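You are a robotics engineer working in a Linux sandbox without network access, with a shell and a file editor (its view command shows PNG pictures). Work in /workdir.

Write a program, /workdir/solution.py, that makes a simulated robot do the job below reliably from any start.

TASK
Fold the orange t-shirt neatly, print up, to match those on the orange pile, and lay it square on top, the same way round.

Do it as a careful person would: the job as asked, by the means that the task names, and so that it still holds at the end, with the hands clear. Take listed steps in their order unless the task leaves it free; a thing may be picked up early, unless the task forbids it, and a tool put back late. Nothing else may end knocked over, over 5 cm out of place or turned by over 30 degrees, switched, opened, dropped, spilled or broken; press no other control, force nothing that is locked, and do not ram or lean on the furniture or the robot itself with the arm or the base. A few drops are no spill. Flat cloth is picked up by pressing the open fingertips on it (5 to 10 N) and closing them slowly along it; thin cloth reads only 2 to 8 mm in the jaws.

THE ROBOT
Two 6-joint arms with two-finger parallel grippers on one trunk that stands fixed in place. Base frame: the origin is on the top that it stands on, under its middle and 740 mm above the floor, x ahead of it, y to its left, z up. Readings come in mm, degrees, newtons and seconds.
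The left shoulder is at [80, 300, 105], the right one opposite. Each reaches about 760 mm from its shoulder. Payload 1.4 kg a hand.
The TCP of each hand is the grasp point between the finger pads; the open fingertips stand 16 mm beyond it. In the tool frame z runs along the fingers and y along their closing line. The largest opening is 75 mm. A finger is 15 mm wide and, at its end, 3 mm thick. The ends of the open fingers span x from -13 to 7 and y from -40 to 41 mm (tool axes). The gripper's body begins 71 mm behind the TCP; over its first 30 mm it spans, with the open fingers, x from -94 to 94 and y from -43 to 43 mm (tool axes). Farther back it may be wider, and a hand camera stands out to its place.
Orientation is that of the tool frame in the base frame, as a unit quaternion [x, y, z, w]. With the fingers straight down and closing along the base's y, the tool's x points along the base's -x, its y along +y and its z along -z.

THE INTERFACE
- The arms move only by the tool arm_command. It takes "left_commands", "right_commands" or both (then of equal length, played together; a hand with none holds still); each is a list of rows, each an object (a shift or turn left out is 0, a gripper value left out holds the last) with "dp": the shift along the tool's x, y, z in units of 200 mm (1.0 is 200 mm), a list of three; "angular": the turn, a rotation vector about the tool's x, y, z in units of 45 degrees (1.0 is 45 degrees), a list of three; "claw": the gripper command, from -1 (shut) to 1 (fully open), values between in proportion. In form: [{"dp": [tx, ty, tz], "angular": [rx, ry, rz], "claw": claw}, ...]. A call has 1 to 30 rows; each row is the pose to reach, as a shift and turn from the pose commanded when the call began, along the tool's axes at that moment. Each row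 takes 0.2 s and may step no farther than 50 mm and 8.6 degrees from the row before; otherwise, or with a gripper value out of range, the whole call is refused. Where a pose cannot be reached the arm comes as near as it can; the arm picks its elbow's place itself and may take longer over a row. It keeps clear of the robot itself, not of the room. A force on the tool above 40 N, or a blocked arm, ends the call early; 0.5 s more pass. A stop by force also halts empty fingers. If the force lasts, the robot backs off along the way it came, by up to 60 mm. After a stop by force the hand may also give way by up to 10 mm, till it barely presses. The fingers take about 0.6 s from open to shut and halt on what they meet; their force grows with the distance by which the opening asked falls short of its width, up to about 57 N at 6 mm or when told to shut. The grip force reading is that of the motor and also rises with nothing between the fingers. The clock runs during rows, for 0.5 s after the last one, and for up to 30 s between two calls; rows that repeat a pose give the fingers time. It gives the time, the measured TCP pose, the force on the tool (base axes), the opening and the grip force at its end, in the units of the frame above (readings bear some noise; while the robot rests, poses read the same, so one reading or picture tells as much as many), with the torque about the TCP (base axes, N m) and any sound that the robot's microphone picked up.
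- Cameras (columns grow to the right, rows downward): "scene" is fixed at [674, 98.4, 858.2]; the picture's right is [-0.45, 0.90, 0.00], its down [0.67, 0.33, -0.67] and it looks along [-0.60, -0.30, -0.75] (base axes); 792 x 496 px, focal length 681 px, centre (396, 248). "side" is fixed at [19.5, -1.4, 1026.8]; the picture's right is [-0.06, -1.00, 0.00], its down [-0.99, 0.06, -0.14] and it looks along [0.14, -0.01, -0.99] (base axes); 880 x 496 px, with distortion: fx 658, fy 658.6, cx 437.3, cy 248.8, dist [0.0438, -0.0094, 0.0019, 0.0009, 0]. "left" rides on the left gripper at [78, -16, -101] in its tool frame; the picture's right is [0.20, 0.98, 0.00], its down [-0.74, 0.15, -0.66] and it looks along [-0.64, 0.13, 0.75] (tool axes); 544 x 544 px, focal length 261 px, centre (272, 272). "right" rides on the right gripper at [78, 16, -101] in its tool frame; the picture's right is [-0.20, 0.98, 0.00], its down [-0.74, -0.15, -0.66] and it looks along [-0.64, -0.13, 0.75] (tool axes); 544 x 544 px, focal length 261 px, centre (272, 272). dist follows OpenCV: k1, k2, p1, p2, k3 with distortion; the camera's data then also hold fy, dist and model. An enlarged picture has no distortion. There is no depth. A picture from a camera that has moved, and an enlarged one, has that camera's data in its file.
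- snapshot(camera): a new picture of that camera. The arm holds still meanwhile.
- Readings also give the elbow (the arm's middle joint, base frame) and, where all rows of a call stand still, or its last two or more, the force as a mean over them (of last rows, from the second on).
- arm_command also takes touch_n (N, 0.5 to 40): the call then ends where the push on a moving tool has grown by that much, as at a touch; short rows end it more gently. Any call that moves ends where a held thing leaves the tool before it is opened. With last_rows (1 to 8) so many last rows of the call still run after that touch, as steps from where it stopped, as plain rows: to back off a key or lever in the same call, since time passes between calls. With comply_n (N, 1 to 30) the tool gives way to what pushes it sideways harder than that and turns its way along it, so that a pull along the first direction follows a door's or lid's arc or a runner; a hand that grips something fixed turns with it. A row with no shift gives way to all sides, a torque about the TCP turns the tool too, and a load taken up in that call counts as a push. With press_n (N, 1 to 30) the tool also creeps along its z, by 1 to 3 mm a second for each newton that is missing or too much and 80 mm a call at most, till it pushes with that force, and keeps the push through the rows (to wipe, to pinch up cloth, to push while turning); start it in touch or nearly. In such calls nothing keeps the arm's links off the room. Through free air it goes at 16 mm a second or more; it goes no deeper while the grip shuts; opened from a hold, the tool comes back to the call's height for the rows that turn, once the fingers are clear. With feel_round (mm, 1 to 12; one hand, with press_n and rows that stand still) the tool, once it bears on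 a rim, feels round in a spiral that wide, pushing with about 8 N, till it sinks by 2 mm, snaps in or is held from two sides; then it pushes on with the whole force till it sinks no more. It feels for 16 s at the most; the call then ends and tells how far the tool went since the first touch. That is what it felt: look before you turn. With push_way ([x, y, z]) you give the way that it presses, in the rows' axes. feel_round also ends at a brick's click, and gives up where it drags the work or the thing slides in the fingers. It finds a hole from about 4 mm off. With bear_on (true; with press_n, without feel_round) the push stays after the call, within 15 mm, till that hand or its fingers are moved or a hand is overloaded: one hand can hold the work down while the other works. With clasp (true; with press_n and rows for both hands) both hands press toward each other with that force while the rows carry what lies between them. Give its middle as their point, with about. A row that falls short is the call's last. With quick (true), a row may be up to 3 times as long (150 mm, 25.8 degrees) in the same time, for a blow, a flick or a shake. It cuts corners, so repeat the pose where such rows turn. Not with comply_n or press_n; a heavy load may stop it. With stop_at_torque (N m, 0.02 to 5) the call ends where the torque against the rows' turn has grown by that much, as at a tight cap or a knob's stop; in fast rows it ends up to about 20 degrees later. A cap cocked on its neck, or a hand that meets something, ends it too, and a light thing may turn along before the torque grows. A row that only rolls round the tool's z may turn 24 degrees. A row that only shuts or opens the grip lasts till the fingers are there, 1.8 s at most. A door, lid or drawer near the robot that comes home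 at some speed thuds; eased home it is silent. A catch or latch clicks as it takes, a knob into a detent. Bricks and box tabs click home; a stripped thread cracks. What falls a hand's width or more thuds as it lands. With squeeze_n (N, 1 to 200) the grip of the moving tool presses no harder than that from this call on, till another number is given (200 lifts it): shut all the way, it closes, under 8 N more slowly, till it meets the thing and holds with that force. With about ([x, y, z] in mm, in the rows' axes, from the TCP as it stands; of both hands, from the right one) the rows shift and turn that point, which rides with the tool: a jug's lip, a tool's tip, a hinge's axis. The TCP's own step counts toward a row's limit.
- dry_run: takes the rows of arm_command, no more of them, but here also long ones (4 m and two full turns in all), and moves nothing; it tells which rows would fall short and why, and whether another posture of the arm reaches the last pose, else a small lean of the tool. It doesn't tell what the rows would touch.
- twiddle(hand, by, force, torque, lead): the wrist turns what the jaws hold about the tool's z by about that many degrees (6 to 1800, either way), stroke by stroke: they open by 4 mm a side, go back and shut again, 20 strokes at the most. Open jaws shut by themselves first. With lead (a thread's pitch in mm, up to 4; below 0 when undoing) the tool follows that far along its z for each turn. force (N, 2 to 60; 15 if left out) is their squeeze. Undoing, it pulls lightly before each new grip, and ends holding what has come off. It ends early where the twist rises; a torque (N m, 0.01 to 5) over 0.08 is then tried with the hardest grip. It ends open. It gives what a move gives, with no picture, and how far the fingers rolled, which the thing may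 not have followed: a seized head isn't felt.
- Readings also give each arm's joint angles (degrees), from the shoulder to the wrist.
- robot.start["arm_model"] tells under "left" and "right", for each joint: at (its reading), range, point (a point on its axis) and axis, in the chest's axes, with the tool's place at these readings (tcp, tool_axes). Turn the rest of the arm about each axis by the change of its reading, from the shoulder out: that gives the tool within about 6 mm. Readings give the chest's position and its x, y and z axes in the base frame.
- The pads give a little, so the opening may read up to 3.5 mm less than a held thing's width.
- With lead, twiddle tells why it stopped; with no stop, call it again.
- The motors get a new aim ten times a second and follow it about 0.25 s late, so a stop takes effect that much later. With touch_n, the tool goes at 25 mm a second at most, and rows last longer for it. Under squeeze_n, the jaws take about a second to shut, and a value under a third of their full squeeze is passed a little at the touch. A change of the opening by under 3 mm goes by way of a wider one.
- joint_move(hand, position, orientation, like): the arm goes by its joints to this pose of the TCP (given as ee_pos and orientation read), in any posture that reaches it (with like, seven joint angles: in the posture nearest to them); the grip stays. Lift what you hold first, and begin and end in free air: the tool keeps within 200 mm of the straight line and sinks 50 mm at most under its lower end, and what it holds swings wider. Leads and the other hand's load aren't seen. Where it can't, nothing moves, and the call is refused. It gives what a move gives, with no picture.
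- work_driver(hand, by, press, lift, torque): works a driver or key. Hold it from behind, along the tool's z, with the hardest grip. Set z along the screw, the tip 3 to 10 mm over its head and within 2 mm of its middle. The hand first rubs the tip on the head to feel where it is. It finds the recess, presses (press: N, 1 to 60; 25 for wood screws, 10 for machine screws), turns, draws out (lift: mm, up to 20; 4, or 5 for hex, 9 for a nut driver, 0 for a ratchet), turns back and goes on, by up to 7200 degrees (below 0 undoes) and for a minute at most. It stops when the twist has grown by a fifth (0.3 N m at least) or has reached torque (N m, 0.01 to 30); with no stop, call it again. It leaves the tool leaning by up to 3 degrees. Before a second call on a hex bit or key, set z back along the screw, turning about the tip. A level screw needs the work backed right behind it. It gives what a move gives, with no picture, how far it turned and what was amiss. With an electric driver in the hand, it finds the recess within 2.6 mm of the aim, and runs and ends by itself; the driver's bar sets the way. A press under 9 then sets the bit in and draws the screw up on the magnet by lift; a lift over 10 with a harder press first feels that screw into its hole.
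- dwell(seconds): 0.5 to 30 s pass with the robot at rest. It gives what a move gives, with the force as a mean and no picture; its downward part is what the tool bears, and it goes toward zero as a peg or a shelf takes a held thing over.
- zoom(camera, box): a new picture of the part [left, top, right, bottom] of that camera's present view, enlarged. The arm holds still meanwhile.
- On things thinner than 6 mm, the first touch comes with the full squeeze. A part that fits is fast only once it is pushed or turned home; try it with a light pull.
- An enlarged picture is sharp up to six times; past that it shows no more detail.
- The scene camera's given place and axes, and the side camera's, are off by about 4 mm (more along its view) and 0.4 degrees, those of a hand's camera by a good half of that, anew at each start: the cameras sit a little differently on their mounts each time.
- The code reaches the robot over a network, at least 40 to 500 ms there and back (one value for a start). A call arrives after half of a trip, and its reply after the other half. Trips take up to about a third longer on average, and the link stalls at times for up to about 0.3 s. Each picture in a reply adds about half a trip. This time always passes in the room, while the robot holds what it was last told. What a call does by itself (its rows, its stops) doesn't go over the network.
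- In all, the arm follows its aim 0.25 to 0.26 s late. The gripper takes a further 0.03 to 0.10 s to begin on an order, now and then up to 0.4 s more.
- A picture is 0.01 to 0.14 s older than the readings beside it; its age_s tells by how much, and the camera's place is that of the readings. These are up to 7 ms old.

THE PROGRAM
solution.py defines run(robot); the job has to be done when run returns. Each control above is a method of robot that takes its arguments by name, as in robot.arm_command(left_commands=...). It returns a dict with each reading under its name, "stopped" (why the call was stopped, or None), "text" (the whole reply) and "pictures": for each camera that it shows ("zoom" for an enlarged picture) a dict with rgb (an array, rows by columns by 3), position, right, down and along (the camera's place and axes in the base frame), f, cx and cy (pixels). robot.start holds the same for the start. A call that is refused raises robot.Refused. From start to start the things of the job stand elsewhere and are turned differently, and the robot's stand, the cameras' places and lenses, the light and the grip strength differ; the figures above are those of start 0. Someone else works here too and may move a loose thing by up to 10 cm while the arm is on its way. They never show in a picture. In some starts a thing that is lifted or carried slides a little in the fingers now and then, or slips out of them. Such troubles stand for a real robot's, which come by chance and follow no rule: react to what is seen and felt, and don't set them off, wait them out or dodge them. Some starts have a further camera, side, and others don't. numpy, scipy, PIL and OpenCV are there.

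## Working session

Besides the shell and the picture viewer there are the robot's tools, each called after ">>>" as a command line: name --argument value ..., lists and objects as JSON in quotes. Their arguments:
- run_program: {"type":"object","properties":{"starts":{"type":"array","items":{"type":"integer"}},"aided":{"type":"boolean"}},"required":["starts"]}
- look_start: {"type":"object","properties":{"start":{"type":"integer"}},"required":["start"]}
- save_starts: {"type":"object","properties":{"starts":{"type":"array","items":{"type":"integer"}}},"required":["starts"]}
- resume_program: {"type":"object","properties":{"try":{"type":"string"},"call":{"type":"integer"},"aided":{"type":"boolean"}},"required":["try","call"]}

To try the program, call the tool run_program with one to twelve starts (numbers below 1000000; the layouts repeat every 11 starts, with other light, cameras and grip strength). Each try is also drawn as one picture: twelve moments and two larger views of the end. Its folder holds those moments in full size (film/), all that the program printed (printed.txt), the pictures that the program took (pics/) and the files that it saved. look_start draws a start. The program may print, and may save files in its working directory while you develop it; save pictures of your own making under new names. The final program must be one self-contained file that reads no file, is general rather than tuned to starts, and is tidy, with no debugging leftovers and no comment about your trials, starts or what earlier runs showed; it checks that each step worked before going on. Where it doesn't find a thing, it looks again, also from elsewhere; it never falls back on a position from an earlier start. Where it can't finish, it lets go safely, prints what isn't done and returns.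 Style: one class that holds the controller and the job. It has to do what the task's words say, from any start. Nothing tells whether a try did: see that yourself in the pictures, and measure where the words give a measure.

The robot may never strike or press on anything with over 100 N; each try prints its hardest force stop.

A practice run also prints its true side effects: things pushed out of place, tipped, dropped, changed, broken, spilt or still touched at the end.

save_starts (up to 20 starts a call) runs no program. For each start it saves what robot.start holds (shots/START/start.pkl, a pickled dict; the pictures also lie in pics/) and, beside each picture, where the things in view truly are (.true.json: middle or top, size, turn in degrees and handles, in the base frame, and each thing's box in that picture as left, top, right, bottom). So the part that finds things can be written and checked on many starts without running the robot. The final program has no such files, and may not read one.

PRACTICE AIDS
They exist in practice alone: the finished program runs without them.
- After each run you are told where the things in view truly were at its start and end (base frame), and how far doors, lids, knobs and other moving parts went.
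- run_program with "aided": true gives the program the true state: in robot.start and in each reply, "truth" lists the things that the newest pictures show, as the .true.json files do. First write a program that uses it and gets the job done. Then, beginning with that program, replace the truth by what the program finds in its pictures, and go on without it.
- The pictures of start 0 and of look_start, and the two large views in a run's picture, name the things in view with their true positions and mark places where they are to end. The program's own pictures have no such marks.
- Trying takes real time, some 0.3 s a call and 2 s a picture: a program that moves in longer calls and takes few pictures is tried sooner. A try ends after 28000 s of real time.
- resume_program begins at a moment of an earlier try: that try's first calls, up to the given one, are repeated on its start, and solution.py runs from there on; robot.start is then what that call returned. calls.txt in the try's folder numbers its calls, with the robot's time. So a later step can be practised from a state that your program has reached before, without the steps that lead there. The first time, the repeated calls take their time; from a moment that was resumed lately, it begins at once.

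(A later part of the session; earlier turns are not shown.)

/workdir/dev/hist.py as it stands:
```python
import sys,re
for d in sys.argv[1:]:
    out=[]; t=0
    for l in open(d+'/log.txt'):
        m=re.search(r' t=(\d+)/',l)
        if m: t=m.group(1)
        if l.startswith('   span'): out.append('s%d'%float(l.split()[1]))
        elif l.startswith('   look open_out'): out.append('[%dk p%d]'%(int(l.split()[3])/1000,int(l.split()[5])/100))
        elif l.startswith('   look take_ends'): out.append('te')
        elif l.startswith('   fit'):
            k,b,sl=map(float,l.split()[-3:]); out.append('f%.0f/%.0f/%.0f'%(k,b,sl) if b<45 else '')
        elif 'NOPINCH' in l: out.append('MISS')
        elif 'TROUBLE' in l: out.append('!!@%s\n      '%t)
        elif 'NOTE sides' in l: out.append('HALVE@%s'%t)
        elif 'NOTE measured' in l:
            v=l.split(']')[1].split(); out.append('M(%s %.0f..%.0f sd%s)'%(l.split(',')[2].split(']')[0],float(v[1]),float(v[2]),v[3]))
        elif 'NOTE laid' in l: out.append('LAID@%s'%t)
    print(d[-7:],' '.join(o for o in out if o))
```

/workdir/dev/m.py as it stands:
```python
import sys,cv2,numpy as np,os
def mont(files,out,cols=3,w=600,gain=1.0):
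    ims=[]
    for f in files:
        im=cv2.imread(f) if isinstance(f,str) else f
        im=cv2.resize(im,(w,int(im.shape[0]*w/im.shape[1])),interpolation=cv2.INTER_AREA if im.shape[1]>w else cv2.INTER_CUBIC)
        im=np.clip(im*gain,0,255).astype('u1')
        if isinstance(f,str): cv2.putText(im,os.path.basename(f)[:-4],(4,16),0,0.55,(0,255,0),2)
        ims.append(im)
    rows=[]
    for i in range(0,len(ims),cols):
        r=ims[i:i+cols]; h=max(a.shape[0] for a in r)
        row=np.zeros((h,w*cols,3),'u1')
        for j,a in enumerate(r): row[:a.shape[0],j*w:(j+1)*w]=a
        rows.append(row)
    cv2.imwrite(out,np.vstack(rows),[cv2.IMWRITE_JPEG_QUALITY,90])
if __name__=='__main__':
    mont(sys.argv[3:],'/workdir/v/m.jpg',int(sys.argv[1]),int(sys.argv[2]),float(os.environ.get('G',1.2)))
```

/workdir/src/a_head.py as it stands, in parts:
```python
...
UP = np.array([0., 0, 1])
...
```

```bash
cd /workdir && python3 dev/rect.py 4 runs/038_start*/z*_end_side.pkl; ls runs/038_start53 | head -80; for s in 53 54 55 59 61 62 63; do echo == $s; grep -E "NOTE (lie|laid|hold|target|measured)" runs/038_start$s/log.txt | cut -c1-330; done
```

```text
a111.jpg
a111.pkl
a112.jpg
a112.pkl
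a131.jpg
a131.pkl
a132.jpg
a132.pkl
a215.jpg
a215.pkl
a216.jpg
a216.pkl
calls.txt
film
film.png
h012.jpg
h012.pkl
h158.jpg
h158.pkl
h160.jpg
h160.pkl
h172.jpg
h172.pkl
h174.jpg
h174.pkl
h188.jpg
h188.pkl
h190.jpg
h190.pkl
h204.jpg
h204.pkl
h206.jpg
h206.pkl
h212.jpg
h212.pkl
h297.jpg
h297.pkl
h299.jpg
h299.pkl
h319.jpg
h319.pkl
h321.jpg
h321.pkl
h337.jpg
h337.pkl
h339.jpg
h339.pkl
h351.jpg
h351.pkl
h353.jpg
h353.pkl
log.txt
pics
printed.txt
solution.py
v015_open_out.pkl
v015_open_out.png
v023_take_ends.pkl
v023_take_ends.png
v034_take_ends.pkl
v034_take_ends.png
v043_open_out.pkl
v043_open_out.png
v057_open_out.pkl
v057_open_out.png
v072_open_out.pkl
v072_open_out.png
v087_open_out.pkl
v087_open_out.png
v100_open_out.pkl
v100_open_out.png
v106_turn_hem_up.pkl
v106_turn_hem_up.png
v126_measure.pkl
v126_measure.png
v154_measure.pkl
v154_measure.png
v209_measure.pkl
v209_measure.png
z107_over_side.jpg
== 53
   NOTE measured [235.4, -32.4, -22.9] -18.2 228.1 1.1 -251.5 250.4 tops [26, 16, 7, -2, -12, -22, -12, -9, -11, -14, -22, -15, -8, 0, 5, 5, 6]
   NOTE hold {'line': array([369.77629985,  16.16448346, 157.14100747]), 'side': -1, 'left': {'along': np.float64(79.91203442608307), 'spare': np.float64(3.2199638928593854), 'error': array([ 1.55973127, -9.1317127 ]), 'yaw': np.float64(-176.00000000000006)}, 'right': {'along': np.float64(-102.69060217271657), 'spare': np.float6
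   NOTE measured [360.9, 260.3, 270.6] -12.3 224.3 2.6 -108.6 172.5 tops [999, 999, 999, 0, -6, -17, -7, -5, -5, -5, -8, -14, -4, 3, 11, 14, 30]
   NOTE measured [360.9, 260.3, 270.6] -12.3 224.3 2.6 -108.6 171.9 tops [999, 999, 999, 0, -6, -17, -7, -5, -5, -5, -8, -14, -4, 3, 11, 14, 30]
   NOTE target [351.5, -180.2, -17.7]
   NOTE hold {'line': array([265.04447362, 153.31756382,  90.61488135]), 'side': 1, 'left': {'along': np.float64(75.77153423364715), 'spare': np.float64(-0.44051702165396706), 'error': array([ 0.78766277, -4.05467289]), 'yaw': np.float64(-2.842170943040401e-14)}, 'right': {'along': np.float64(-100.5008050567293), 'spare': np.flo
   NOTE lie [14.0, 6.0, 1.5] 0.5 [14.0, 6.0, 3.2, 10.7, 1.1, 0.0, 2.2] [13.6, 1.2, 0.1]
   NOTE lie [0.0, 8.0, 4.5] 0.5 [0.0, 8.0, 9.5, 9.6, 0.0, 0.0, 0.0] [3.9, 4.5, 3.8]
   NOTE lie [-2.0, 2.0, 0.5] 0.6 [-2.0, 2.0, 1.0, 6.8, 0.0, 0.0, 1.0] [2.4, -0.0, 0.5]
   NOTE lie [-2.0, 4.0, 1.0] 0.6 [-2.0, 4.0, 2.1, 6.9, 0.0, 2.0, 1.6] [1.1, 1.2, -0.1]
   NOTE laid [21.7, 18.6, 7.5] shift [5.7, 14.0]
   NOTE lie [4.0, 22.0, 8.5] 0.8 [4.0, 22.0, 17.8, 18.7, 17.8, 11.0, 0.0] [5.4, 20.6, 7.0]
== 54
   NOTE measured [224.3, -45.8, -25.5] -17.1 225.5 0.7 -261.1 232.8 tops [24, 13, 9, 0, -8, -16, -10, -9, -10, -12, -19, -16, -7, 2, 12, 21, 30]
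   NOTE hold {'line': array([360.10470779,  -3.10065636, 154.50570332]), 'side': -1, 'left': {'along': np.float64(82.64634035177741), 'spare': np.float64(0.6638703306515852), 'error': array([-1.23201739, -3.80207938]), 'yaw': np.float64(-179.99999999999997)}, 'right': {'along': np.float64(-102.33904196195093), 'spare': np.float6
   NOTE measured [380.5, 268.5, 266.5] -14.8 228.3 2.1 -107.1 192.2 tops [999, 999, 999, 154, 13, -4, -14, -14, -11, -10, -15, -17, -6, -3, -2, 0, 22]
   NOTE measured [380.5, 268.5, 266.5] -14.8 228.3 2.1 -107.0 192.2 tops [999, 999, 999, 154, 13, -4, -14, -12, -11, -10, -15, -17, -6, -3, -2, 0, 22]
   NOTE target [320.0, -191.5, 36.5]
   NOTE hold {'line': array([277.20443328, 167.89061111,  86.52155026]), 'side': 1, 'left': {'along': np.float64(82.00646993619836), 'spare': np.float64(3.3245310602927196), 'error': array([-1.07329274,  1.28650676]), 'yaw': np.float64(-179.99999999999997)}, 'right': {'along': np.float64(-96.34406150071405), 'spare': np.float64(
   NOTE lie [20.0, 14.0, 4.5] 0.4 [20.0, 14.0, 9.5, 4.8, 0.0, 0.0, 1.2] [20.4, 3.1, 2.3]
   NOTE laid [11.4, 5.3, -1.4] shift [-5.2, 12.1]
   NOTE lie [-4.0, 10.0, 1.0] 0.9 [-4.0, 10.0, 2.1, 0.4, 8.3, 23.2, 0.0] [-7.3, 7.4, -0.7]
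== 55
   NOTE measured [390.8, 107.4, 201.6] -16.6 235.4 2.1 -221.9 195.9 tops [16, 10, 4, 0, -8, -15, -22, -12, -6, -7, -7, -16, -4, 2, 9, 18, 26]
   NOTE hold {'line': array([324.88601009, -23.07982594,  21.6238985 ]), 'side': -1, 'left': {'along': np.float64(83.92742617874477), 'spare': np.float64(3.1463920150378875), 'error': array([ 4.01264577, 12.9183715 ]), 'yaw': np.float64(-7.105427357601002e-15)}, 'right': {'along': np.float64(-105.80395675681291), 'spare': np.flo
   NOTE measured [358.1, -35.0, 271.8] -17.2 240.4 1.9 -109.8 179.9 tops [999, 999, 999, -4, -6, -15, -19, -12, -9, -7, -10, -20, -11, -4, 5, 26, 80]
   NOTE measured [358.1, -35.0, 271.8] -17.4 240.4 1.9 -109.7 179.9 tops [999, 999, 999, -3, -6, -15, -19, -12, -9, -7, -10, -20, -11, -2, 5, 26, 80]
   NOTE target [313.0, 144.3, -178.9]
   NOTE hold {'line': array([ 264.62308295, -149.45224436,   91.76460887]), 'side': 1, 'left': {'along': np.float64(84.52735859492834), 'spare': np.float64(-1.949556003248957), 'error': array([11.98986634,  4.57656251]), 'yaw': np.float64(-180.0)}, 'right': {'along': np.float64(-108.86684625039508), 'spare': np.float64(-1.985359
   NOTE lie [-2.0, -6.0, 1.5] 0.6 [-2.0, -6.0, 3.2, 0.0, 0.0, 38.5, 30.1] [-22.0, -17.4, 1.7]
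   NOTE lie [24.0, 4.0, 3.0] 0.7 [24.0, 4.0, 6.3, 28.7, 0.0, 14.2, 18.7] [16.9, -5.3, 1.4]
   NOTE lie [8.0, 12.0, -1.0] 0.6 [8.0, 12.0, -2.1, 20.5, 3.8, 28.5, 14.1] [2.8, 0.9, -0.0]
   NOTE lie [4.0, 12.0, -2.5] 0.6 [4.0, 12.0, -5.2, 0.0, 1.0, 28.5, 16.1] [-12.7, -1.4, -0.8]
   NOTE laid [23.1, 12.0, 4.8] shift [1.4, 10.9]
   NOTE lie [4.0, 14.0, -1.5] 0.7 [4.0, 14.0, -3.2, 18.5, 15.3, 28.5, 16.0] [-0.7, 5.9, 2.0]
== 59
   NOTE measured [246.4, -46.0, -21.4] -19.2 220.3 0.8 -251.5 231.2 tops [36, 27, 19, 12, 5, -7, -8, -11, -10, -13, -20, -22, -14, -9, -4, -3, -2]
   NOTE hold {'line': array([375.47845585,   7.51696313, 158.57142002]), 'side': -1, 'left': {'along': np.float64(76.22653278677488), 'spare': np.float64(-1.7176093635527918), 'error': array([ 4.54556834, 12.99473458]), 'yaw': np.float64(-180.0)}, 'right': {'along': np.float64(-104.68107617228782), 'spare': np.float64(4.14800109
   NOTE measured [358.0, -89.1, 279.3] -29.3 208.0 3.8 -131.1 196.4 tops [999, 999, 18, -3, -16, -23, -25, -28, -29, -28, -32, -29, -30, -29, -25, -21, 27]
   NOTE measured [358.5, -89.0, 279.1] -29.2 208.4 3.8 -130.4 196.5 tops [999, 999, 17, 0, -18, -23, -25, -28, -29, -28, -33, -29, -29, -28, -26, -21, 28]
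   NOTE target [324.1, 107.0, -175.4]
   NOTE hold {'line': array([ 276.87976426, -192.77836278,   99.08513292]), 'side': 1, 'left': {'along': np.float64(77.54587966712694), 'spare': np.float64(3.099019969669192), 'error': array([-5.12101475,  4.72412115]), 'yaw': np.float64(-176.0)}, 'right': {'along': np.float64(-100.9462600100562), 'spare': np.float64(-0.76257330
   NOTE lie [14.0, 8.0, 4.5] 0.9 [14.0, 8.0, 9.5, 0.0, 4.3, 0.0, 0.0] [11.1, 7.6, 4.1]
   NOTE lie [6.0, 4.0, 3.0] 0.9 [6.0, 4.0, 6.3, 0.0, 0.0, 0.0, 0.0] [6.0, 4.0, 3.0]
   NOTE lie [4.0, 4.0, 2.0] 0.9 [4.0, 4.0, 4.2, 0.0, 0.0, 2.6, 0.0] [0.9, 3.9, 1.3]
   NOTE lie [6.0, 2.0, 2.5] 0.9 [6.0, 2.0, 5.2, 0.0, 0.0, 0.0, 0.0] [3.1, 1.9, 1.7]
   NOTE laid [4.3, -7.0, -4.3] shift [5.3, 3.6]
   NOTE lie [6.0, 6.0, 3.5] 0.9 [6.0, 6.0, 7.4, 0.0, 9.9, 0.3, 0.0] [2.6, 6.8, 2.6]
== 61
   NOTE measured [377.1, 106.1, 204.8] -23.4 221.7 1.6 -241.5 203.4 tops [12, -4, -5, -5, -13, -16, -15, -19, -25, -27, -14, -7, -1, 1, 3, 8, 9]
   NOTE hold {'line': array([327.71993481, -23.49266618,  24.77864581]), 'side': -1, 'left': {'along': np.float64(79.97922609117582), 'spare': np.float64(-0.03817403615956628), 'error': array([6.15478913, 3.28495018]), 'yaw': np.float64(7.105427357601002e-15)}, 'right': {'along': np.float64(-104.98329266134006), 'spare': np.floa
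   NOTE measured [343.3, 241.5, 277.7] -16.5 241.4 5.0 -133.0 165.7 tops [999, 999, 3, -5, -1, 0, -3, -6, -14, -23, -11, -6, -2, 2, 5, 13, 50]
   NOTE measured [343.7, 241.6, 277.6] -16.5 241.6 4.9 -132.8 165.8 tops [999, 999, 5, -5, -1, 1, -1, -6, -14, -23, -11, -6, -2, 2, 6, 13, 45]
   NOTE target [321.0, -188.0, 23.7]
   NOTE hold {'line': array([262.48055815, 117.18853781,  97.62189241]), 'side': 1, 'left': {'along': np.float64(89.55142264064195), 'spare': np.float64(-2.7299642903486405), 'error': array([ 2.74509561, -0.53092834]), 'yaw': np.float64(-180.0)}, 'right': {'along': np.float64(-112.40277598945448), 'spare': np.float64(-3.92418945
   NOTE lie [8.0, 8.0, 7.5] 0.6 [8.0, 8.0, 15.8, 3.4, 0.0, 18.6, 0.0] [0.4, 7.3, 5.3]
   NOTE lie [14.0, 2.0, 7.0] 0.5 [14.0, 2.0, 14.7, 0.0, 0.0, 14.7, 0.0] [-1.8, 0.4, 6.6]
   NOTE lie [20.0, 2.0, 4.5] 0.5 [20.0, 2.0, 9.5, 0.0, 0.0, 15.5, 0.0] [-0.1, 0.8, 4.4]
   NOTE lie [24.0, 2.0, 0.5] 0.5 [24.0, 2.0, 1.0, 0.0, 0.0, 7.7, 0.0] [7.0, 1.6, 1.5]
   NOTE laid [39.6, -20.2, -19.7] shift [23.1, 9.2]
   NOTE lie [26.0, 2.0, 0.5] 0.6 [26.0, 2.0, 1.0, 16.5, 0.8, 10.3, 0.0] [12.3, 2.0, 0.1]
== 62
   NOTE measured [241.4, -5.6, -22.5] -19.8 227.5 5.2 -203.6 253.2 tops [23, 16, 12, 3, -6, -14, -25, -17, -13, -12, -14, -24, -8, 0, 10, 12, 20]
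   NOTE hold {'line': array([374.45417982,  44.28473042, 157.49939461]), 'side': -1, 'left': {'along': np.float64(79.90891740462132), 'spare': np.float64(-3.6566968842289427), 'error': array([  2.29953624, -10.80667852]), 'yaw': np.float64(-180.0)}, 'right': {'along': np.float64(-104.91911452280469), 'spare': np.float64(0.083333
   NOTE measured [351.9, 259.0, 271.5] -12.6 235.7 2.5 -125.2 177.7 tops [999, 999, 18, 1, -1, -15, -9, -8, -5, -7, -14, -14, -3, 4, 11, 19, 40]
   NOTE measured [351.6, 259.0, 271.6] -12.6 235.8 2.4 -125.4 177.7 tops [999, 999, 18, 1, 0, -15, -9, -8, -7, -7, -14, -14, -3, 4, 11, 19, 48]
   NOTE target [339.5, -132.4, 3.5]
   NOTE hold {'line': array([257.76595634, 144.71069524,  91.60600479]), 'side': 1, 'left': {'along': np.float64(84.39387629077262), 'spare': np.float64(1.1253126864743928), 'error': array([-0.59642232,  0.85415836]), 'yaw': np.float64(-180.00000000000003)}, 'right': {'along': np.float64(-104.69313005276345), 'spare': np.float64
   NOTE lie [10.0, 2.0, 0.0] 0.6 [10.0, 2.0, 0.0, 19.1, 0.0, 0.0, 0.0] [13.9, 1.9, -1.1]
   NOTE lie [-6.0, 4.0, 1.0] 0.7 [-6.0, 4.0, 2.1, 3.3, 0.0, 7.0, 0.0] [-3.7, 4.0, -0.6]
   NOTE lie [-6.0, 4.0, 3.0] 0.7 [-6.0, 4.0, 6.3, 7.1, 0.0, 3.3, 0.0] [-0.8, 4.1, 1.2]
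   NOTE lie [-2.0, 0.0, 2.0] 0.7 [-2.0, 0.0, 4.2, 8.8, 0.0, 3.5, 0.0] [0.8, -0.0, -0.0]
   NOTE laid [27.8, -7.7, 1.0] shift [6.2, -3.9]
   NOTE lie [4.0, -2.0, 3.5] 0.8 [4.0, -2.0, 7.4, 16.0, 0.0, 2.6, 0.0] [6.6, -1.9, 2.7]
== 63
   NOTE measured [230.1, -33.5, -24.6] -21.2 229.8 1.5 -259.1 209.4 tops [21, 10, 5, -3, -9, -18, -19, -15, -8, -14, -20, -24, -12, -4, 5, 12, 26]
   NOTE hold {'line': array([365.30881345,  11.27917757, 155.37961419]), 'side': -1, 'left': {'along': np.float64(81.86840042379833), 'spare': np.float64(-1.2129466835365537), 'error': array([-1.69955229, -1.97111846]), 'yaw': np.float64(-180.0)}, 'right': {'along': np.float64(-106.09874935780567), 'spare': np.float64(4.51835272
   NOTE measured [362.8, 262.5, 270.7] -12.3 229.4 1.1 -110.9 180.0 tops [999, 999, 999, 5, -6, -10, -7, -5, -1, -5, -10, -18, -6, 0, 0, -1, 24]
   NOTE measured [362.9, 262.4, 270.7] -12.4 229.3 1.1 -110.8 180.1 tops [999, 999, 999, 7, -6, -10, -7, -5, -1, -5, -10, -18, -6, 0, 0, -1, 24]
   NOTE target [337.0, -169.9, 21.1]
   NOTE hold {'line': array([267.36420407, 152.674915  ,  90.74757652]), 'side': 1, 'left': {'along': np.float64(87.64006518930194), 'spare': np.float64(-6.3433256962104565), 'error': array([ 1.33207507, -0.50839649]), 'yaw': np.float64(-180.0)}, 'right': {'along': np.float64(-102.51854835251997), 'spare': np.float64(1.337603287
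   NOTE lie [2.0, 2.0, 3.5] 0.7 [2.0, 2.0, 7.4, 14.5, 0.0, 4.0, 0.0] [3.5, 1.0, 2.6]
   NOTE lie [2.0, 0.0, 1.5] 0.8 [2.0, 0.0, 3.2, 14.9, 0.0, 4.0, 0.0] [3.6, 0.1, 3.0]
   NOTE lie [4.0, 0.0, 1.0] 0.8 [4.0, 0.0, 2.1, 13.5, 0.0, 4.8, 2.4] [4.0, -2.3, 1.7]
   NOTE lie [0.0, 2.0, -1.0] 0.7 [0.0, 2.0, -2.1, 10.2, 0.0, 4.8, 4.1] [1.6, -0.6, -0.2]
   NOTE laid [23.0, -5.2, -0.9] shift [4.6, 1.0]
   NOTE lie [0.0, 2.0, -0.5] 0.8 [0.0, 2.0, -1.0, 10.2, 6.8, 6.0, 4.1] [1.2, 1.6, -0.8]
```

View /workdir/v/m.jpg

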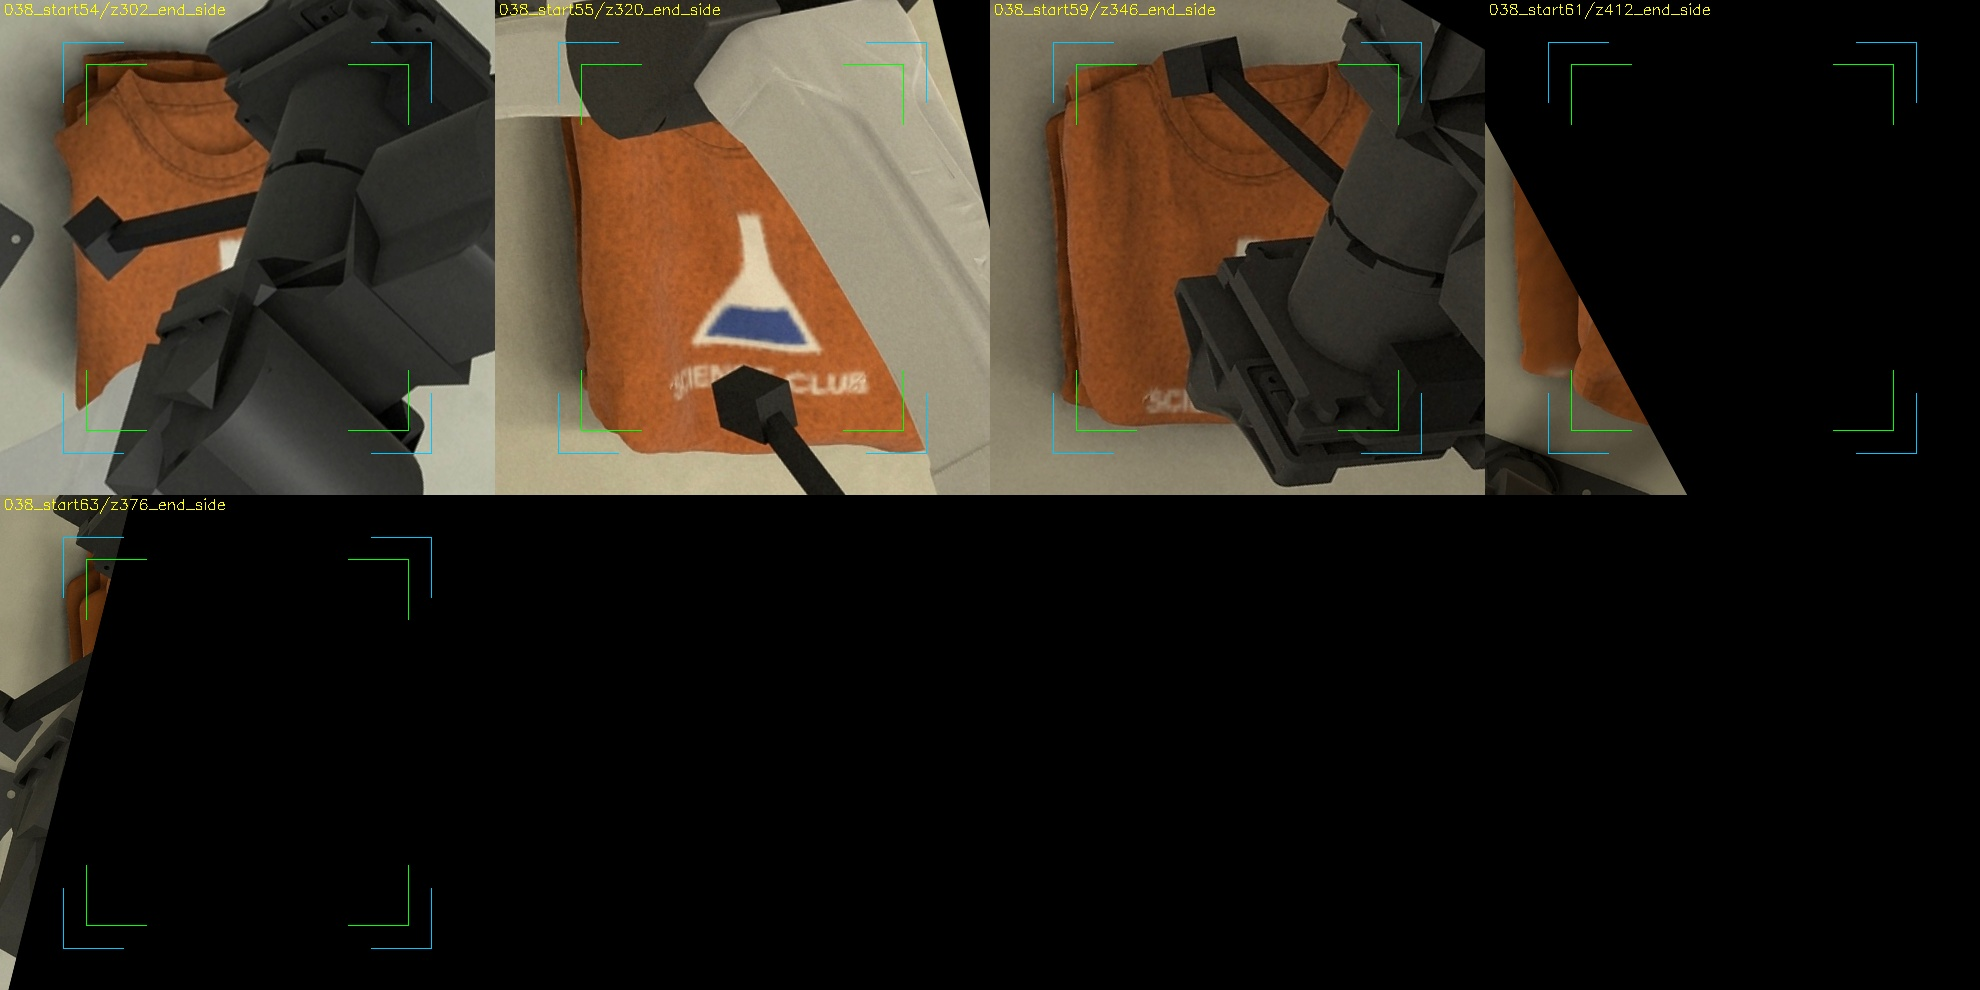

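```bash
cd /workdir && python3 dev/rect.py 4 runs/038_start*/z*_laid_side.pkl; cat dev/rect.py; python3 dev/hist.py runs/038_start*
```

```text
"""rect.py COLS files.pkl : zooms rectified in the top slab's true frame (collar up), with its rectangle and +15"""
import sys,pickle; sys.path.insert(0,'/workdir')
import numpy as np,cv2
exec(''.join(open('/workdir/src/'+f).read() for f in ('a_head.py','b_motion.py','c_vision.py','d_job.py')))
K=1.5; H=165; out=[]
for f in sys.argv[2:]:
    d=pickle.load(open(f,'rb')); im=cv2.imread(f[:-3]+'jpg'); t=d['piles'].get(True) if d.get('piles') else None
    pose=np.r_[t['centre'][:2],t['yaw']+90] if t else d['pile']
    a,b=np.meshgrid(np.arange(H,-H,-1/K),np.arange(H,-H,-1/K),indexing='ij')
    P=pose[:2]+a[...,None]*towards(pose[2])+b[...,None]*towards(pose[2]+90)
    u,v,_=ShirtFolder.project(d['p'],np.dstack([P,np.full(a.shape,52.)]))
    r=cv2.convertScaleAbs(cv2.remap(im,u.astype('f4')-.5,v.astype('f4')-.5,cv2.INTER_LINEAR),alpha=1.25)
    for m,c in((0,(0,255,0)),(15,(255,200,0))):
        for x in(-1,1):
            for y in(-1,1):
                q=np.array([H+x*(107.5+m),H+y*(122+m)])*K
                cv2.line(r,tuple(np.int_(q)),tuple(np.int_(q-[x*60,0])),c,1); cv2.line(r,tuple(np.int_(q)),tuple(np.int_(q-[0,y*60])),c,1)
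    cv2.putText(r,f.replace('runs/','')[:-4][-34:],(3,14),0,.5,(0,255,255),1); out.append(r)
n=int(sys.argv[1]); out+=[out[0]*0]*(-len(out)%n)
cv2.imwrite('/workdir/v/m.jpg',np.vstack([np.hstack(out[i:i+n]) for i in range(0,len(out),n)]))
start53 [30k p0] te te s406 [82k p0] s375 [68k p0] s418 [120k p0] s487 [99k p0] f176/16/75 s354 [151k p0] f31/20/29 s314 M( -22.9 228..1 sd-251.5) M( 270.6 224..3 sd-108.6) M( 270.6 224..3 sd-108.6) LAID@461
start54 [30k p0] te s418 [83k p1] s455 [107k p0] s518 [109k p0] f152/18/81 s345 [154k p0] f33/16/27 s310 M( -25.5 226..1 sd-261.1) M( 266.5 228..2 sd-107.1) M( 266.5 228..2 sd-107.0) LAID@342
start55 [30k p0] te te s536 [81k p0] s522 [92k p0] f24/22/61 s371 [130k p11] f33/14/36 HALVE@173 s333 M( 201.6 235..2 sd-221.9) M( 271.8 240..2 sd-109.8) M( 271.8 240..2 sd-109.7) LAID@511
start56 [31k p0] te te s453 [79k p0] s392 [76k p0] s398 [120k p0] s358 [140k p11] f79/13/33 HALVE@168 s331 M( 203.2 232..1 sd-212.0) !!@238
       [66k p10] te s457 [63k p0]
start57 [32k p0] te s469 [63k p0] s406 [121k p0] MISS [128k p0] te s534 [82k p1] s519 [90k p0] f1/21/157 s355 [147k p10] f45/22/51 HALVE@222 s339 M( 206.4 234..2 sd-245.4) M( 273.4 253..2 sd-125.4) !!@301
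       [76k p11] te te
start58 [31k p0] te s507 [72k p0] s503 [82k p0] s329 [121k p0] f70/15/52 s333 M( -23.7 200..4 sd-258.9) !!@153
       [94k p8] te s512 [116k p0] f135/31/55 s359 [147k p0] f41/10/40 s302 M( -27.0 236..1 sd-251.4) M( 269.6 259..6 sd-138.4) !!@325
       [64k p10] te te
start59 [31k p0] te s470 [72k p0] s378 [122k p11] f138/40/68 s542 [58k p1] s478 [124k p1] f14/20/80 s366 [144k p0] f40/8/16 s313 M( -21.4 220..1 sd-251.5) M( 279.3 208..4 sd-131.1) M( 279.1 208..4 sd-130.4) LAID@408
start60 [30k p0] te s501 [95k p0] s328 [123k p11] f50/15/86 s527 [68k p4] s378 [119k p0] f113/21/70 s478 [76k p0] s437 [73k p0] s355 [117k p7] f93/26/103 [123k p8] s307 [104k p0] f92/38/83
start61 [30k p0] te s466 [57k p0] s409 [120k p0] s523 [96k p0] f214/44/62 s391 [126k p0] s367 [102k p1] f136/40/80 s438 [90k p0] f227/37/54 s366 [140k p11] f65/16/38 HALVE@240 s309 M( 204.8 222..2 sd-241.5) M( 277.7 241..5 sd-133.0) M( 277.6 242..5 sd-132.8) LAID@489 !!@528
       !!@557
       !!@586
      
start62 [30k p0] te s489 [83k p0] f254/40/39 s316 [106k p9] f110/23/84 s319 [114k p0] s460 [98k p0] f194/33/38 s356 [141k p0] f38/19/49 s298 M( -22.5 228..5 sd-203.6) M( 271.5 236..2 sd-125.2) M( 271.6 236..2 sd-125.4) LAID@566
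start63 [30k p0] te te s444 [81k p1] s480 [106k p0] s558 [107k p0] f168/20/78 s355 [147k p0] f36/10/32 s308 M( -24.6 230..2 sd-259.1) M( 270.7 229..1 sd-110.9) M( 270.7 229..1 sd-110.8) LAID@501
start64 [30k p0] te s476 [97k p0] s539 [92k p3] s531 [101k p0] f180/22/77 s349 [142k p13] f55/11/58 HALVE@152 s329 M( 204.4 235..3 sd-241.9) M( 282.7 254..2 sd-139.2) !!@262
       [66k p13] te
```

View /workdir/v/m.jpg

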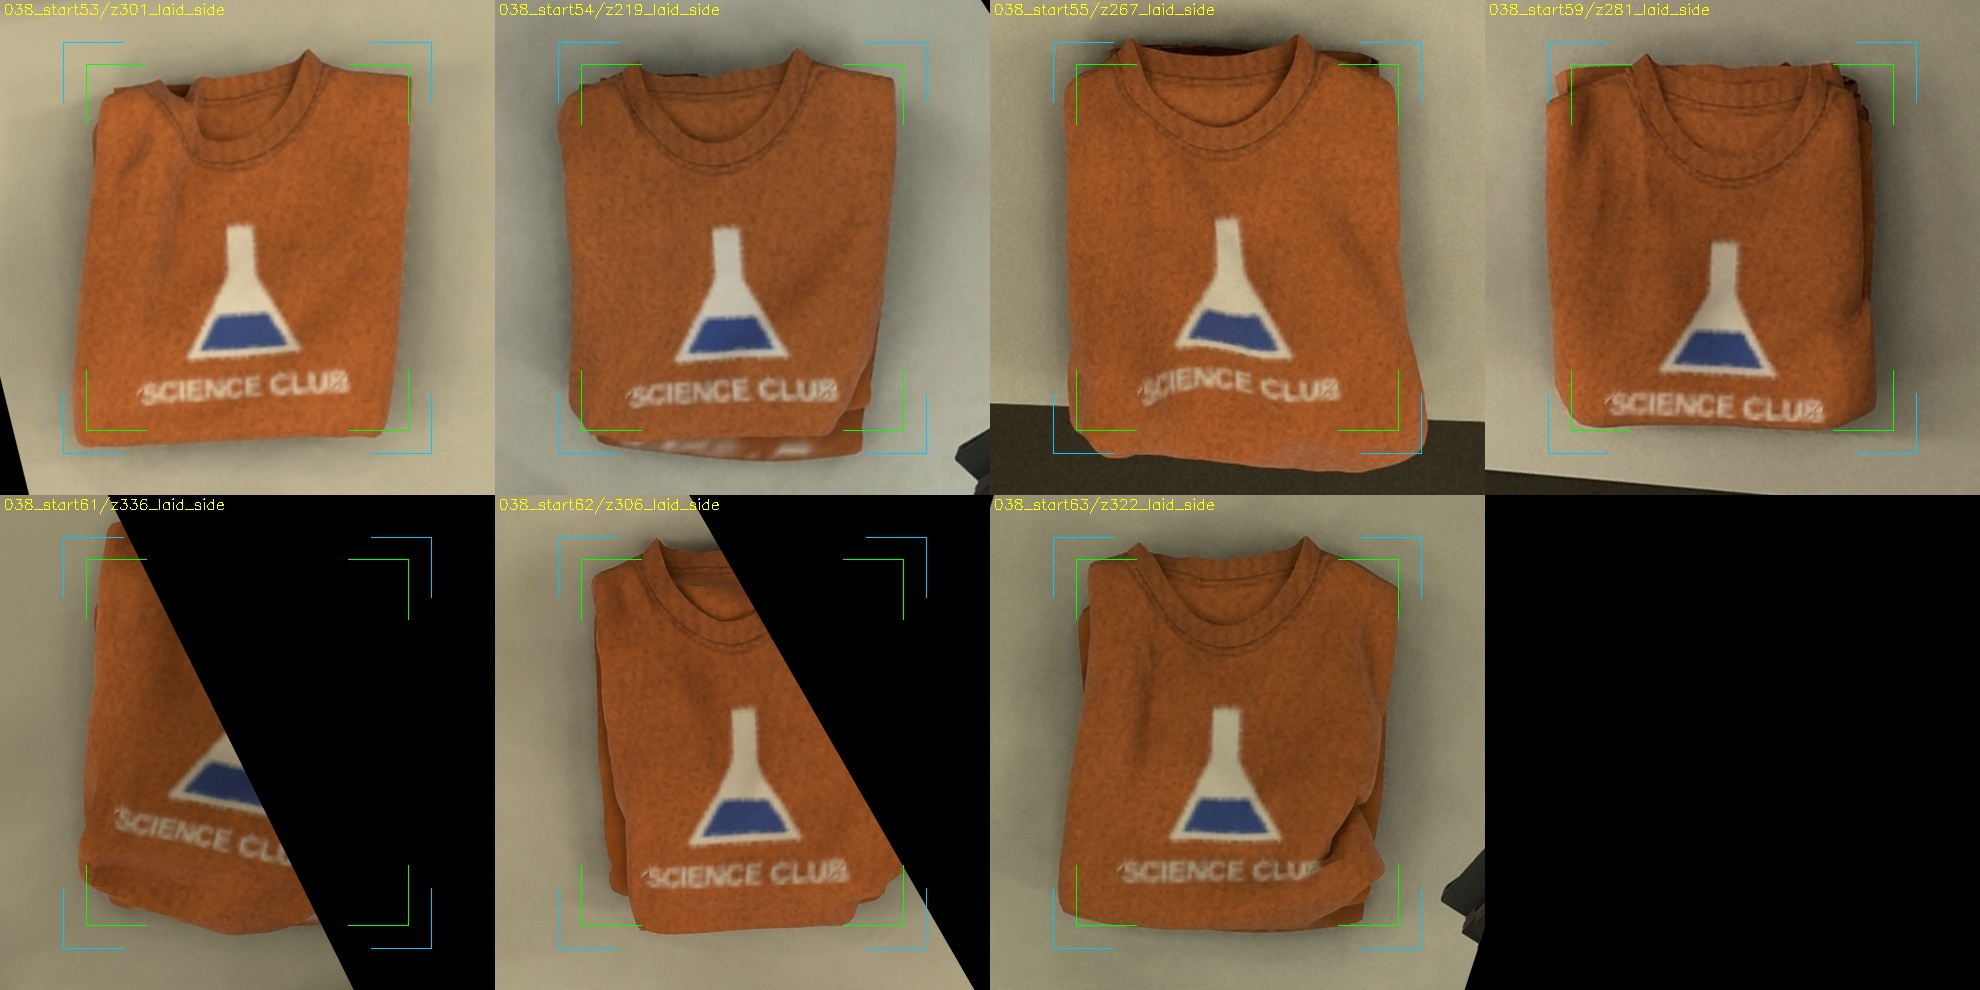

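```bash
cd /workdir && ls runs/038_start{57,58,64,55,61,59}/z*_half_side.jpg; python3 dev/m.py 4 480 $(ls runs/038_start{57,58,64,55,61,59}/z*_half_side.jpg | head -16); for s in 57 58 64; do echo == $s; grep -E "NOTE (measured|hold)|PINCH|TROUBLE" runs/038_start$s/log.txt | sed 's/np.float64//g; s/array//g' | cut -c1-420 | tail -12; done
```

```text
runs/038_start55/z096_half_side.jpg
runs/038_start55/z123_half_side.jpg
runs/038_start55/z176_half_side.jpg
runs/038_start57/z124_half_side.jpg
runs/038_start57/z152_half_side.jpg
runs/038_start58/z091_half_side.jpg
runs/038_start58/z163_half_side.jpg
runs/038_start58/z191_half_side.jpg
runs/038_start59/z122_half_side.jpg
runs/038_start59/z150_half_side.jpg
runs/038_start59/z190_half_side.jpg
runs/038_start61/z160_half_side.jpg
runs/038_start61/z188_half_side.jpg
runs/038_start61/z242_half_side.jpg
runs/038_start64/z103_half_side.jpg
runs/038_start64/z133_half_side.jpg
== 57
   PINCH None ('left', [423, 98], 43, [0, 0])
   PINCH None ('left', [430, 126], 37, [0, 0]) ('right', [391, -181], -46, [0, 0])
   PINCH None ('right', [384, -174], -46, [0, 0])
   PINCH None ('left', [256, 164], -83, [0, -4]) ('right', [282, -121], 95, [-1, 9])
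   NOTE measured [390.2, 92.1, 206.4] -22.0 233.8 1.5 -245.4 227.0 tops [23, 14, 5, -4, -14, -26, -18, -15, -15, -18, -27, -19, -10, 2, 14, 21, 29]
   PINCH None ('left', [410, -1], 26, [8, 4]) ('right', [229, -87], 26, [31, 15])
   NOTE hold {'line': ([338.53175009, -41.88105934,  26.40377123]), 'side': -1, 'left': {'along': (86.63068067409631), 'spare': (1.1732841062669106), 'error': ([ 2.20644468, -4.18763475]), 'yaw': (1.4210854715202004e-14)}, 'right': {'along': (-108.11715761819143), 'spare': (1.2407078790444663), 'error': ([-0.68546471, -7.3572825 ]), 'yaw': (-7.105427357601002e-15)}}
   NOTE measured [358.6, 268.8, 273.4] -20.4 253.4 2.0 -125.4 180.9 tops [999, 999, 39, 2, -8, -9, -6, -6, -9, -14, -29, -20, -14, -7, 1, 8, 17]
   TROUBLE prepare the shirt did not fold neatly in half
   PINCH None ('left', [454, 39], -64, [6, -13])
   PINCH None ('right', [234, -55], 69, [0, 0])
   PINCH None ('left', [228, 148], -75, [0, 0])
== 58
   PINCH None ('right', [300, -196], 81, [0, 0])
   PINCH None ('left', [493, 126], 44, [14, 14]) ('right', [476, -170], -43, [10, -10])
   PINCH None ('left', [274, 97], -90, [0, -9]) ('right', [263, -149], 89, [0, 14])
   PINCH None ('left', [274, 97], -90, [0, -9])
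   NOTE measured [245.5, -21.2, -27.0] -21.2 235.6 0.6 -251.4 213.8 tops [38, 28, 11, -4, -15, -22, -16, -15, -16, -19, -27, -16, -9, -1, 8, 18, 25]
   PINCH None ('left', [299, 33], -39, [31, -25]) ('right', [490, 11], -15, [33, -9])
   NOTE hold {'line': ([385.00967546,  16.54228632, 152.98968245]), 'side': -1, 'left': {'along': (83.26020626735729), 'spare': (2.2984805730674003), 'error': ([ 13.48707762, -26.09359351]), 'yaw': (-192.0)}, 'right': {'along': (-111.48674106843451), 'spare': (1.7130215679957979), 'error': ([-5.51736438, 45.35976617]), 'yaw': (-168.00000000000003)}}
   NOTE measured [337.2, 289.9, 269.6] -7.9 259.3 6.0 -138.4 150.0 tops [999, 226, 13, 1, -10, -4, -4, -6, -8, -9, -3, 12, 28, 22, 44, 130, 999]
   TROUBLE prepare the shirt did not fold neatly in half
   PINCH None ('left', [443, 55], -58, [5, -8])
   PINCH None ('right', [244, -52], 82, [0, 0])
   PINCH None ('left', [369, 192], -92, [0, 0])
== 64
   PINCH None ('left', [443, 102], 35, [4, 2])
   PINCH None ('left', [448, 150], 53, [0, 0]) ('right', [433, -145], -47, [0, 0])
   PINCH None ('left', [279, 139], -91, [0, -9]) ('right', [268, -134], 88, [0, 9])
   PINCH None ('right', [268, -134], 88, [0, 9])
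   NOTE measured [386.0, 95.0, 204.4] -16.3 234.7 2.6 -241.9 231.2 tops [30, 18, 7, 0, -6, -13, -24, -14, -10, -6, -4, -10, -2, 5, 13, 22, 37]
   PINCH None ('left', [403, -15], 24, [13, 6]) ('right', [214, -89], 24, [36, 16])
   PINCH None ('right', [214, -89], 24, [36, 16])
   NOTE hold {'line': ([326.44432754, -38.44481074,  24.36273011]), 'side': -1, 'left': {'along': (82.35036805758828), 'spare': (1.69369259371799), 'error': ([ 0.50866514, 11.41611325]), 'yaw': (0.0)}, 'right': {'along': (-108.20690706358943), 'spare': (-6.2127510263084975), 'error': ([5.3082002 , 0.30568571]), 'yaw': (0.0)}}
   NOTE measured [327.8, 273.7, 282.7] -8.8 253.7 1.9 -139.2 176.6 tops [999, 47, 20, 15, 0, -5, -1, 1, 1, -5, -15, -5, 0, 11, 20, 54, 116]
   TROUBLE prepare the shirt did not fold neatly in half
   PINCH None ('left', [446, 264], 59, [0, 0])
   PINCH None ('right', [282, -131], 55, [0, 0])
```

View /workdir/v/m.jpg

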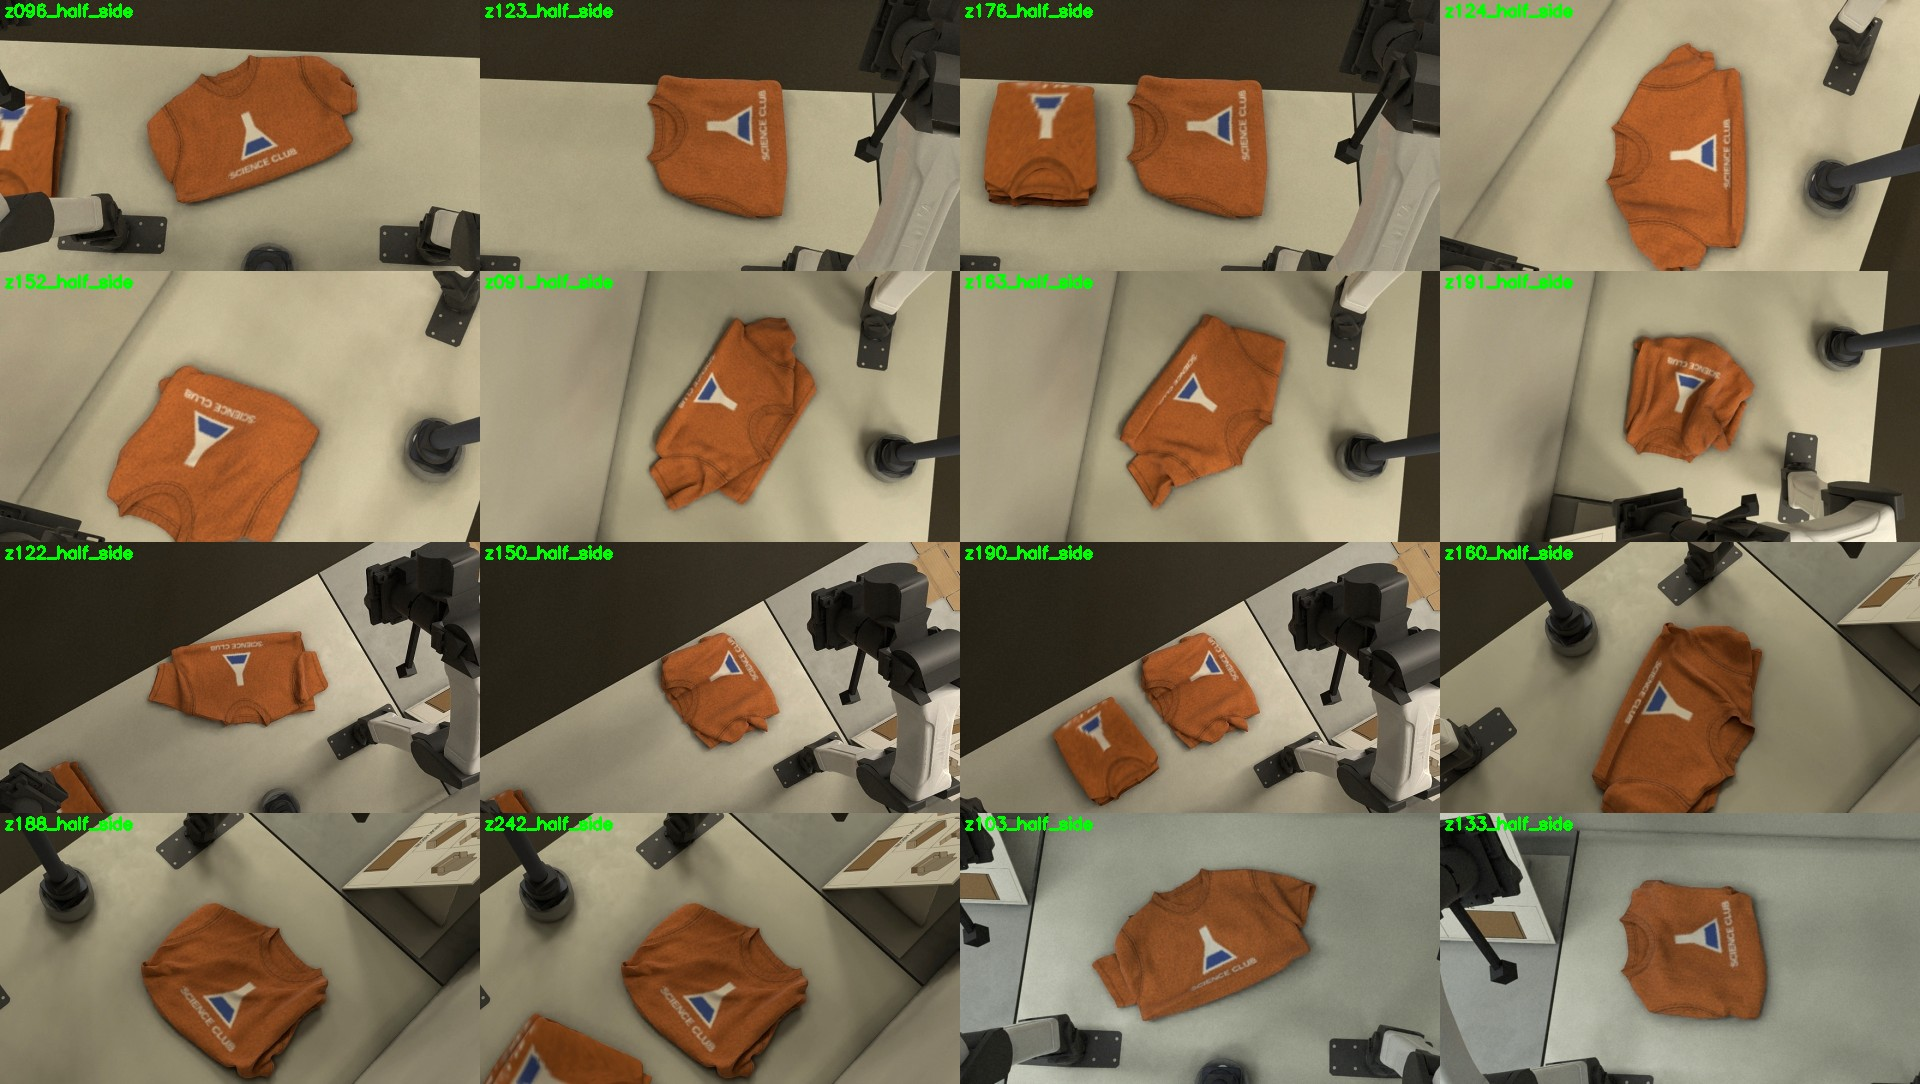

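```bash
cd /workdir && for d in runs/03[4-8]_start*; do python3 - "$d" <<'E'
import sys,re
d=sys.argv[1]; out=[]
for l in open(d+'/log.txt'):
    if 'NOTE sides' in l: out.append('| UP')
    elif 'NOTE fold' in l: out.append('| dn %s'%l.split()[-1])
    elif 'NOTE measured' in l:
        m=re.search(r'\] (\S+) (\S+) (\S+)',l); out.append('(%s %s %s)'%m.groups())
if out: print(d[5:],*out)
E
done
```

```text
034_start28 | dn 225.3 (-16.2 248.4 0.5)
035_start28 | dn 214.8 (-23.5 233.0 0.4) (-18.3 239.8 8.8)
036_start33 | dn 223.1
036_start34 | UP (-16.7 214.1 1.4) | UP (-23.1 217.7 1.1)
036_start35 | dn 221.7 (-22.5 220.8 1.2) (-20.5 223.6 1.2) (-20.5 223.6 1.2)
036_start36 | dn 216.3 (-17.7 220.9 1.0) (-18.6 222.2 0.7) (-18.6 222.2 0.7)
036_start37 | UP (-22.0 226.1 2.3) (-18.1 227.7 1.6) (-18.1 227.9 1.6)
036_start38 | dn 219.5 (-57.5 193.6 1.2) | dn 215.0 (-28.9 214.4 0.8) (-25.7 203.6 5.6) (-25.8 203.5 5.7)
036_start39 | dn 224.8 (-16.1 231.3 1.7) (-10.6 225.4 5.2) (-10.6 225.6 5.2)
036_start40 | UP (-36.5 203.8 3.2) | UP (-46.2 196.8 2.5)
036_start41 | dn 223.4 (-23.6 223.7 2.1) (-25.8 232.5 3.8) (-25.7 232.8 3.9)
036_start42 | dn 227.2 (-21.3 212.7 3.3) (-27.7 213.9 2.3) (-27.6 214.0 2.3)
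036_start43 | dn 224.2 (-23.2 220.0 1.9) (-21.3 223.8 3.2) (-21.3 223.5 3.0)
036_start44 | UP (-15.6 220.5 1.7) (-17.0 227.1 1.4) (-17.3 227.1 1.4)
037_start20 | dn 242.0 (-23.1 223.7 3.3)
037_start33 | dn 228.2 (-22.1 212.1 0.6)
037_start38 | dn 228.4 (-41.0 200.5 6.1) | dn 263.5 (-25.8 216.8 1.3)
037_start40 | dn 240.0 (-23.2 212.3 2.2)
037_start43 | dn 222.7 (-21.5 229.7 1.0)
037_start45 | dn 245.7 (-17.0 226.4 0.6)
037_start46 | dn 230.3 (-13.4 231.0 1.2)
037_start47 | UP (-27.0 215.8 1.6)
037_start48 | UP (-19.8 230.0 1.8)
037_start50 | dn 230.6 (-23.3 215.6 0.9)
037_start52 | dn 231.9 (-17.9 222.2 0.8)
038_start53 | dn 226.8 (-18.2 228.1 1.1) (-12.3 224.3 2.6) (-12.3 224.3 2.6)
038_start54 | dn 230.6 (-17.1 225.5 0.7) (-14.8 228.3 2.1) (-14.8 228.3 2.1)
038_start55 | UP (-16.6 235.4 2.1) (-17.2 240.4 1.9) (-17.4 240.4 1.9)
038_start56 | UP (-16.0 232.4 1.0)
038_start57 | UP (-22.0 233.8 1.5) (-20.4 253.4 2.0)
038_start58 | dn 235.9 (-37.7 199.5 3.5) | dn 269.0 (-21.2 235.6 0.6) (-7.9 259.3 6.0)
038_start59 | dn 236.9 (-19.2 220.3 0.8) (-29.3 208.0 3.8) (-29.2 208.4 3.8)
038_start61 | UP (-23.4 221.7 1.6) (-16.5 241.4 5.0) (-16.5 241.6 4.9)
038_start62 | dn 230.2 (-19.8 227.5 5.2) (-12.6 235.7 2.5) (-12.6 235.8 2.4)
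038_start63 | dn 228.9 (-21.2 229.8 1.5) (-12.3 229.4 1.1) (-12.4 229.3 1.1)
038_start64 | UP (-16.3 234.7 2.6) (-8.8 253.7 1.9)
```

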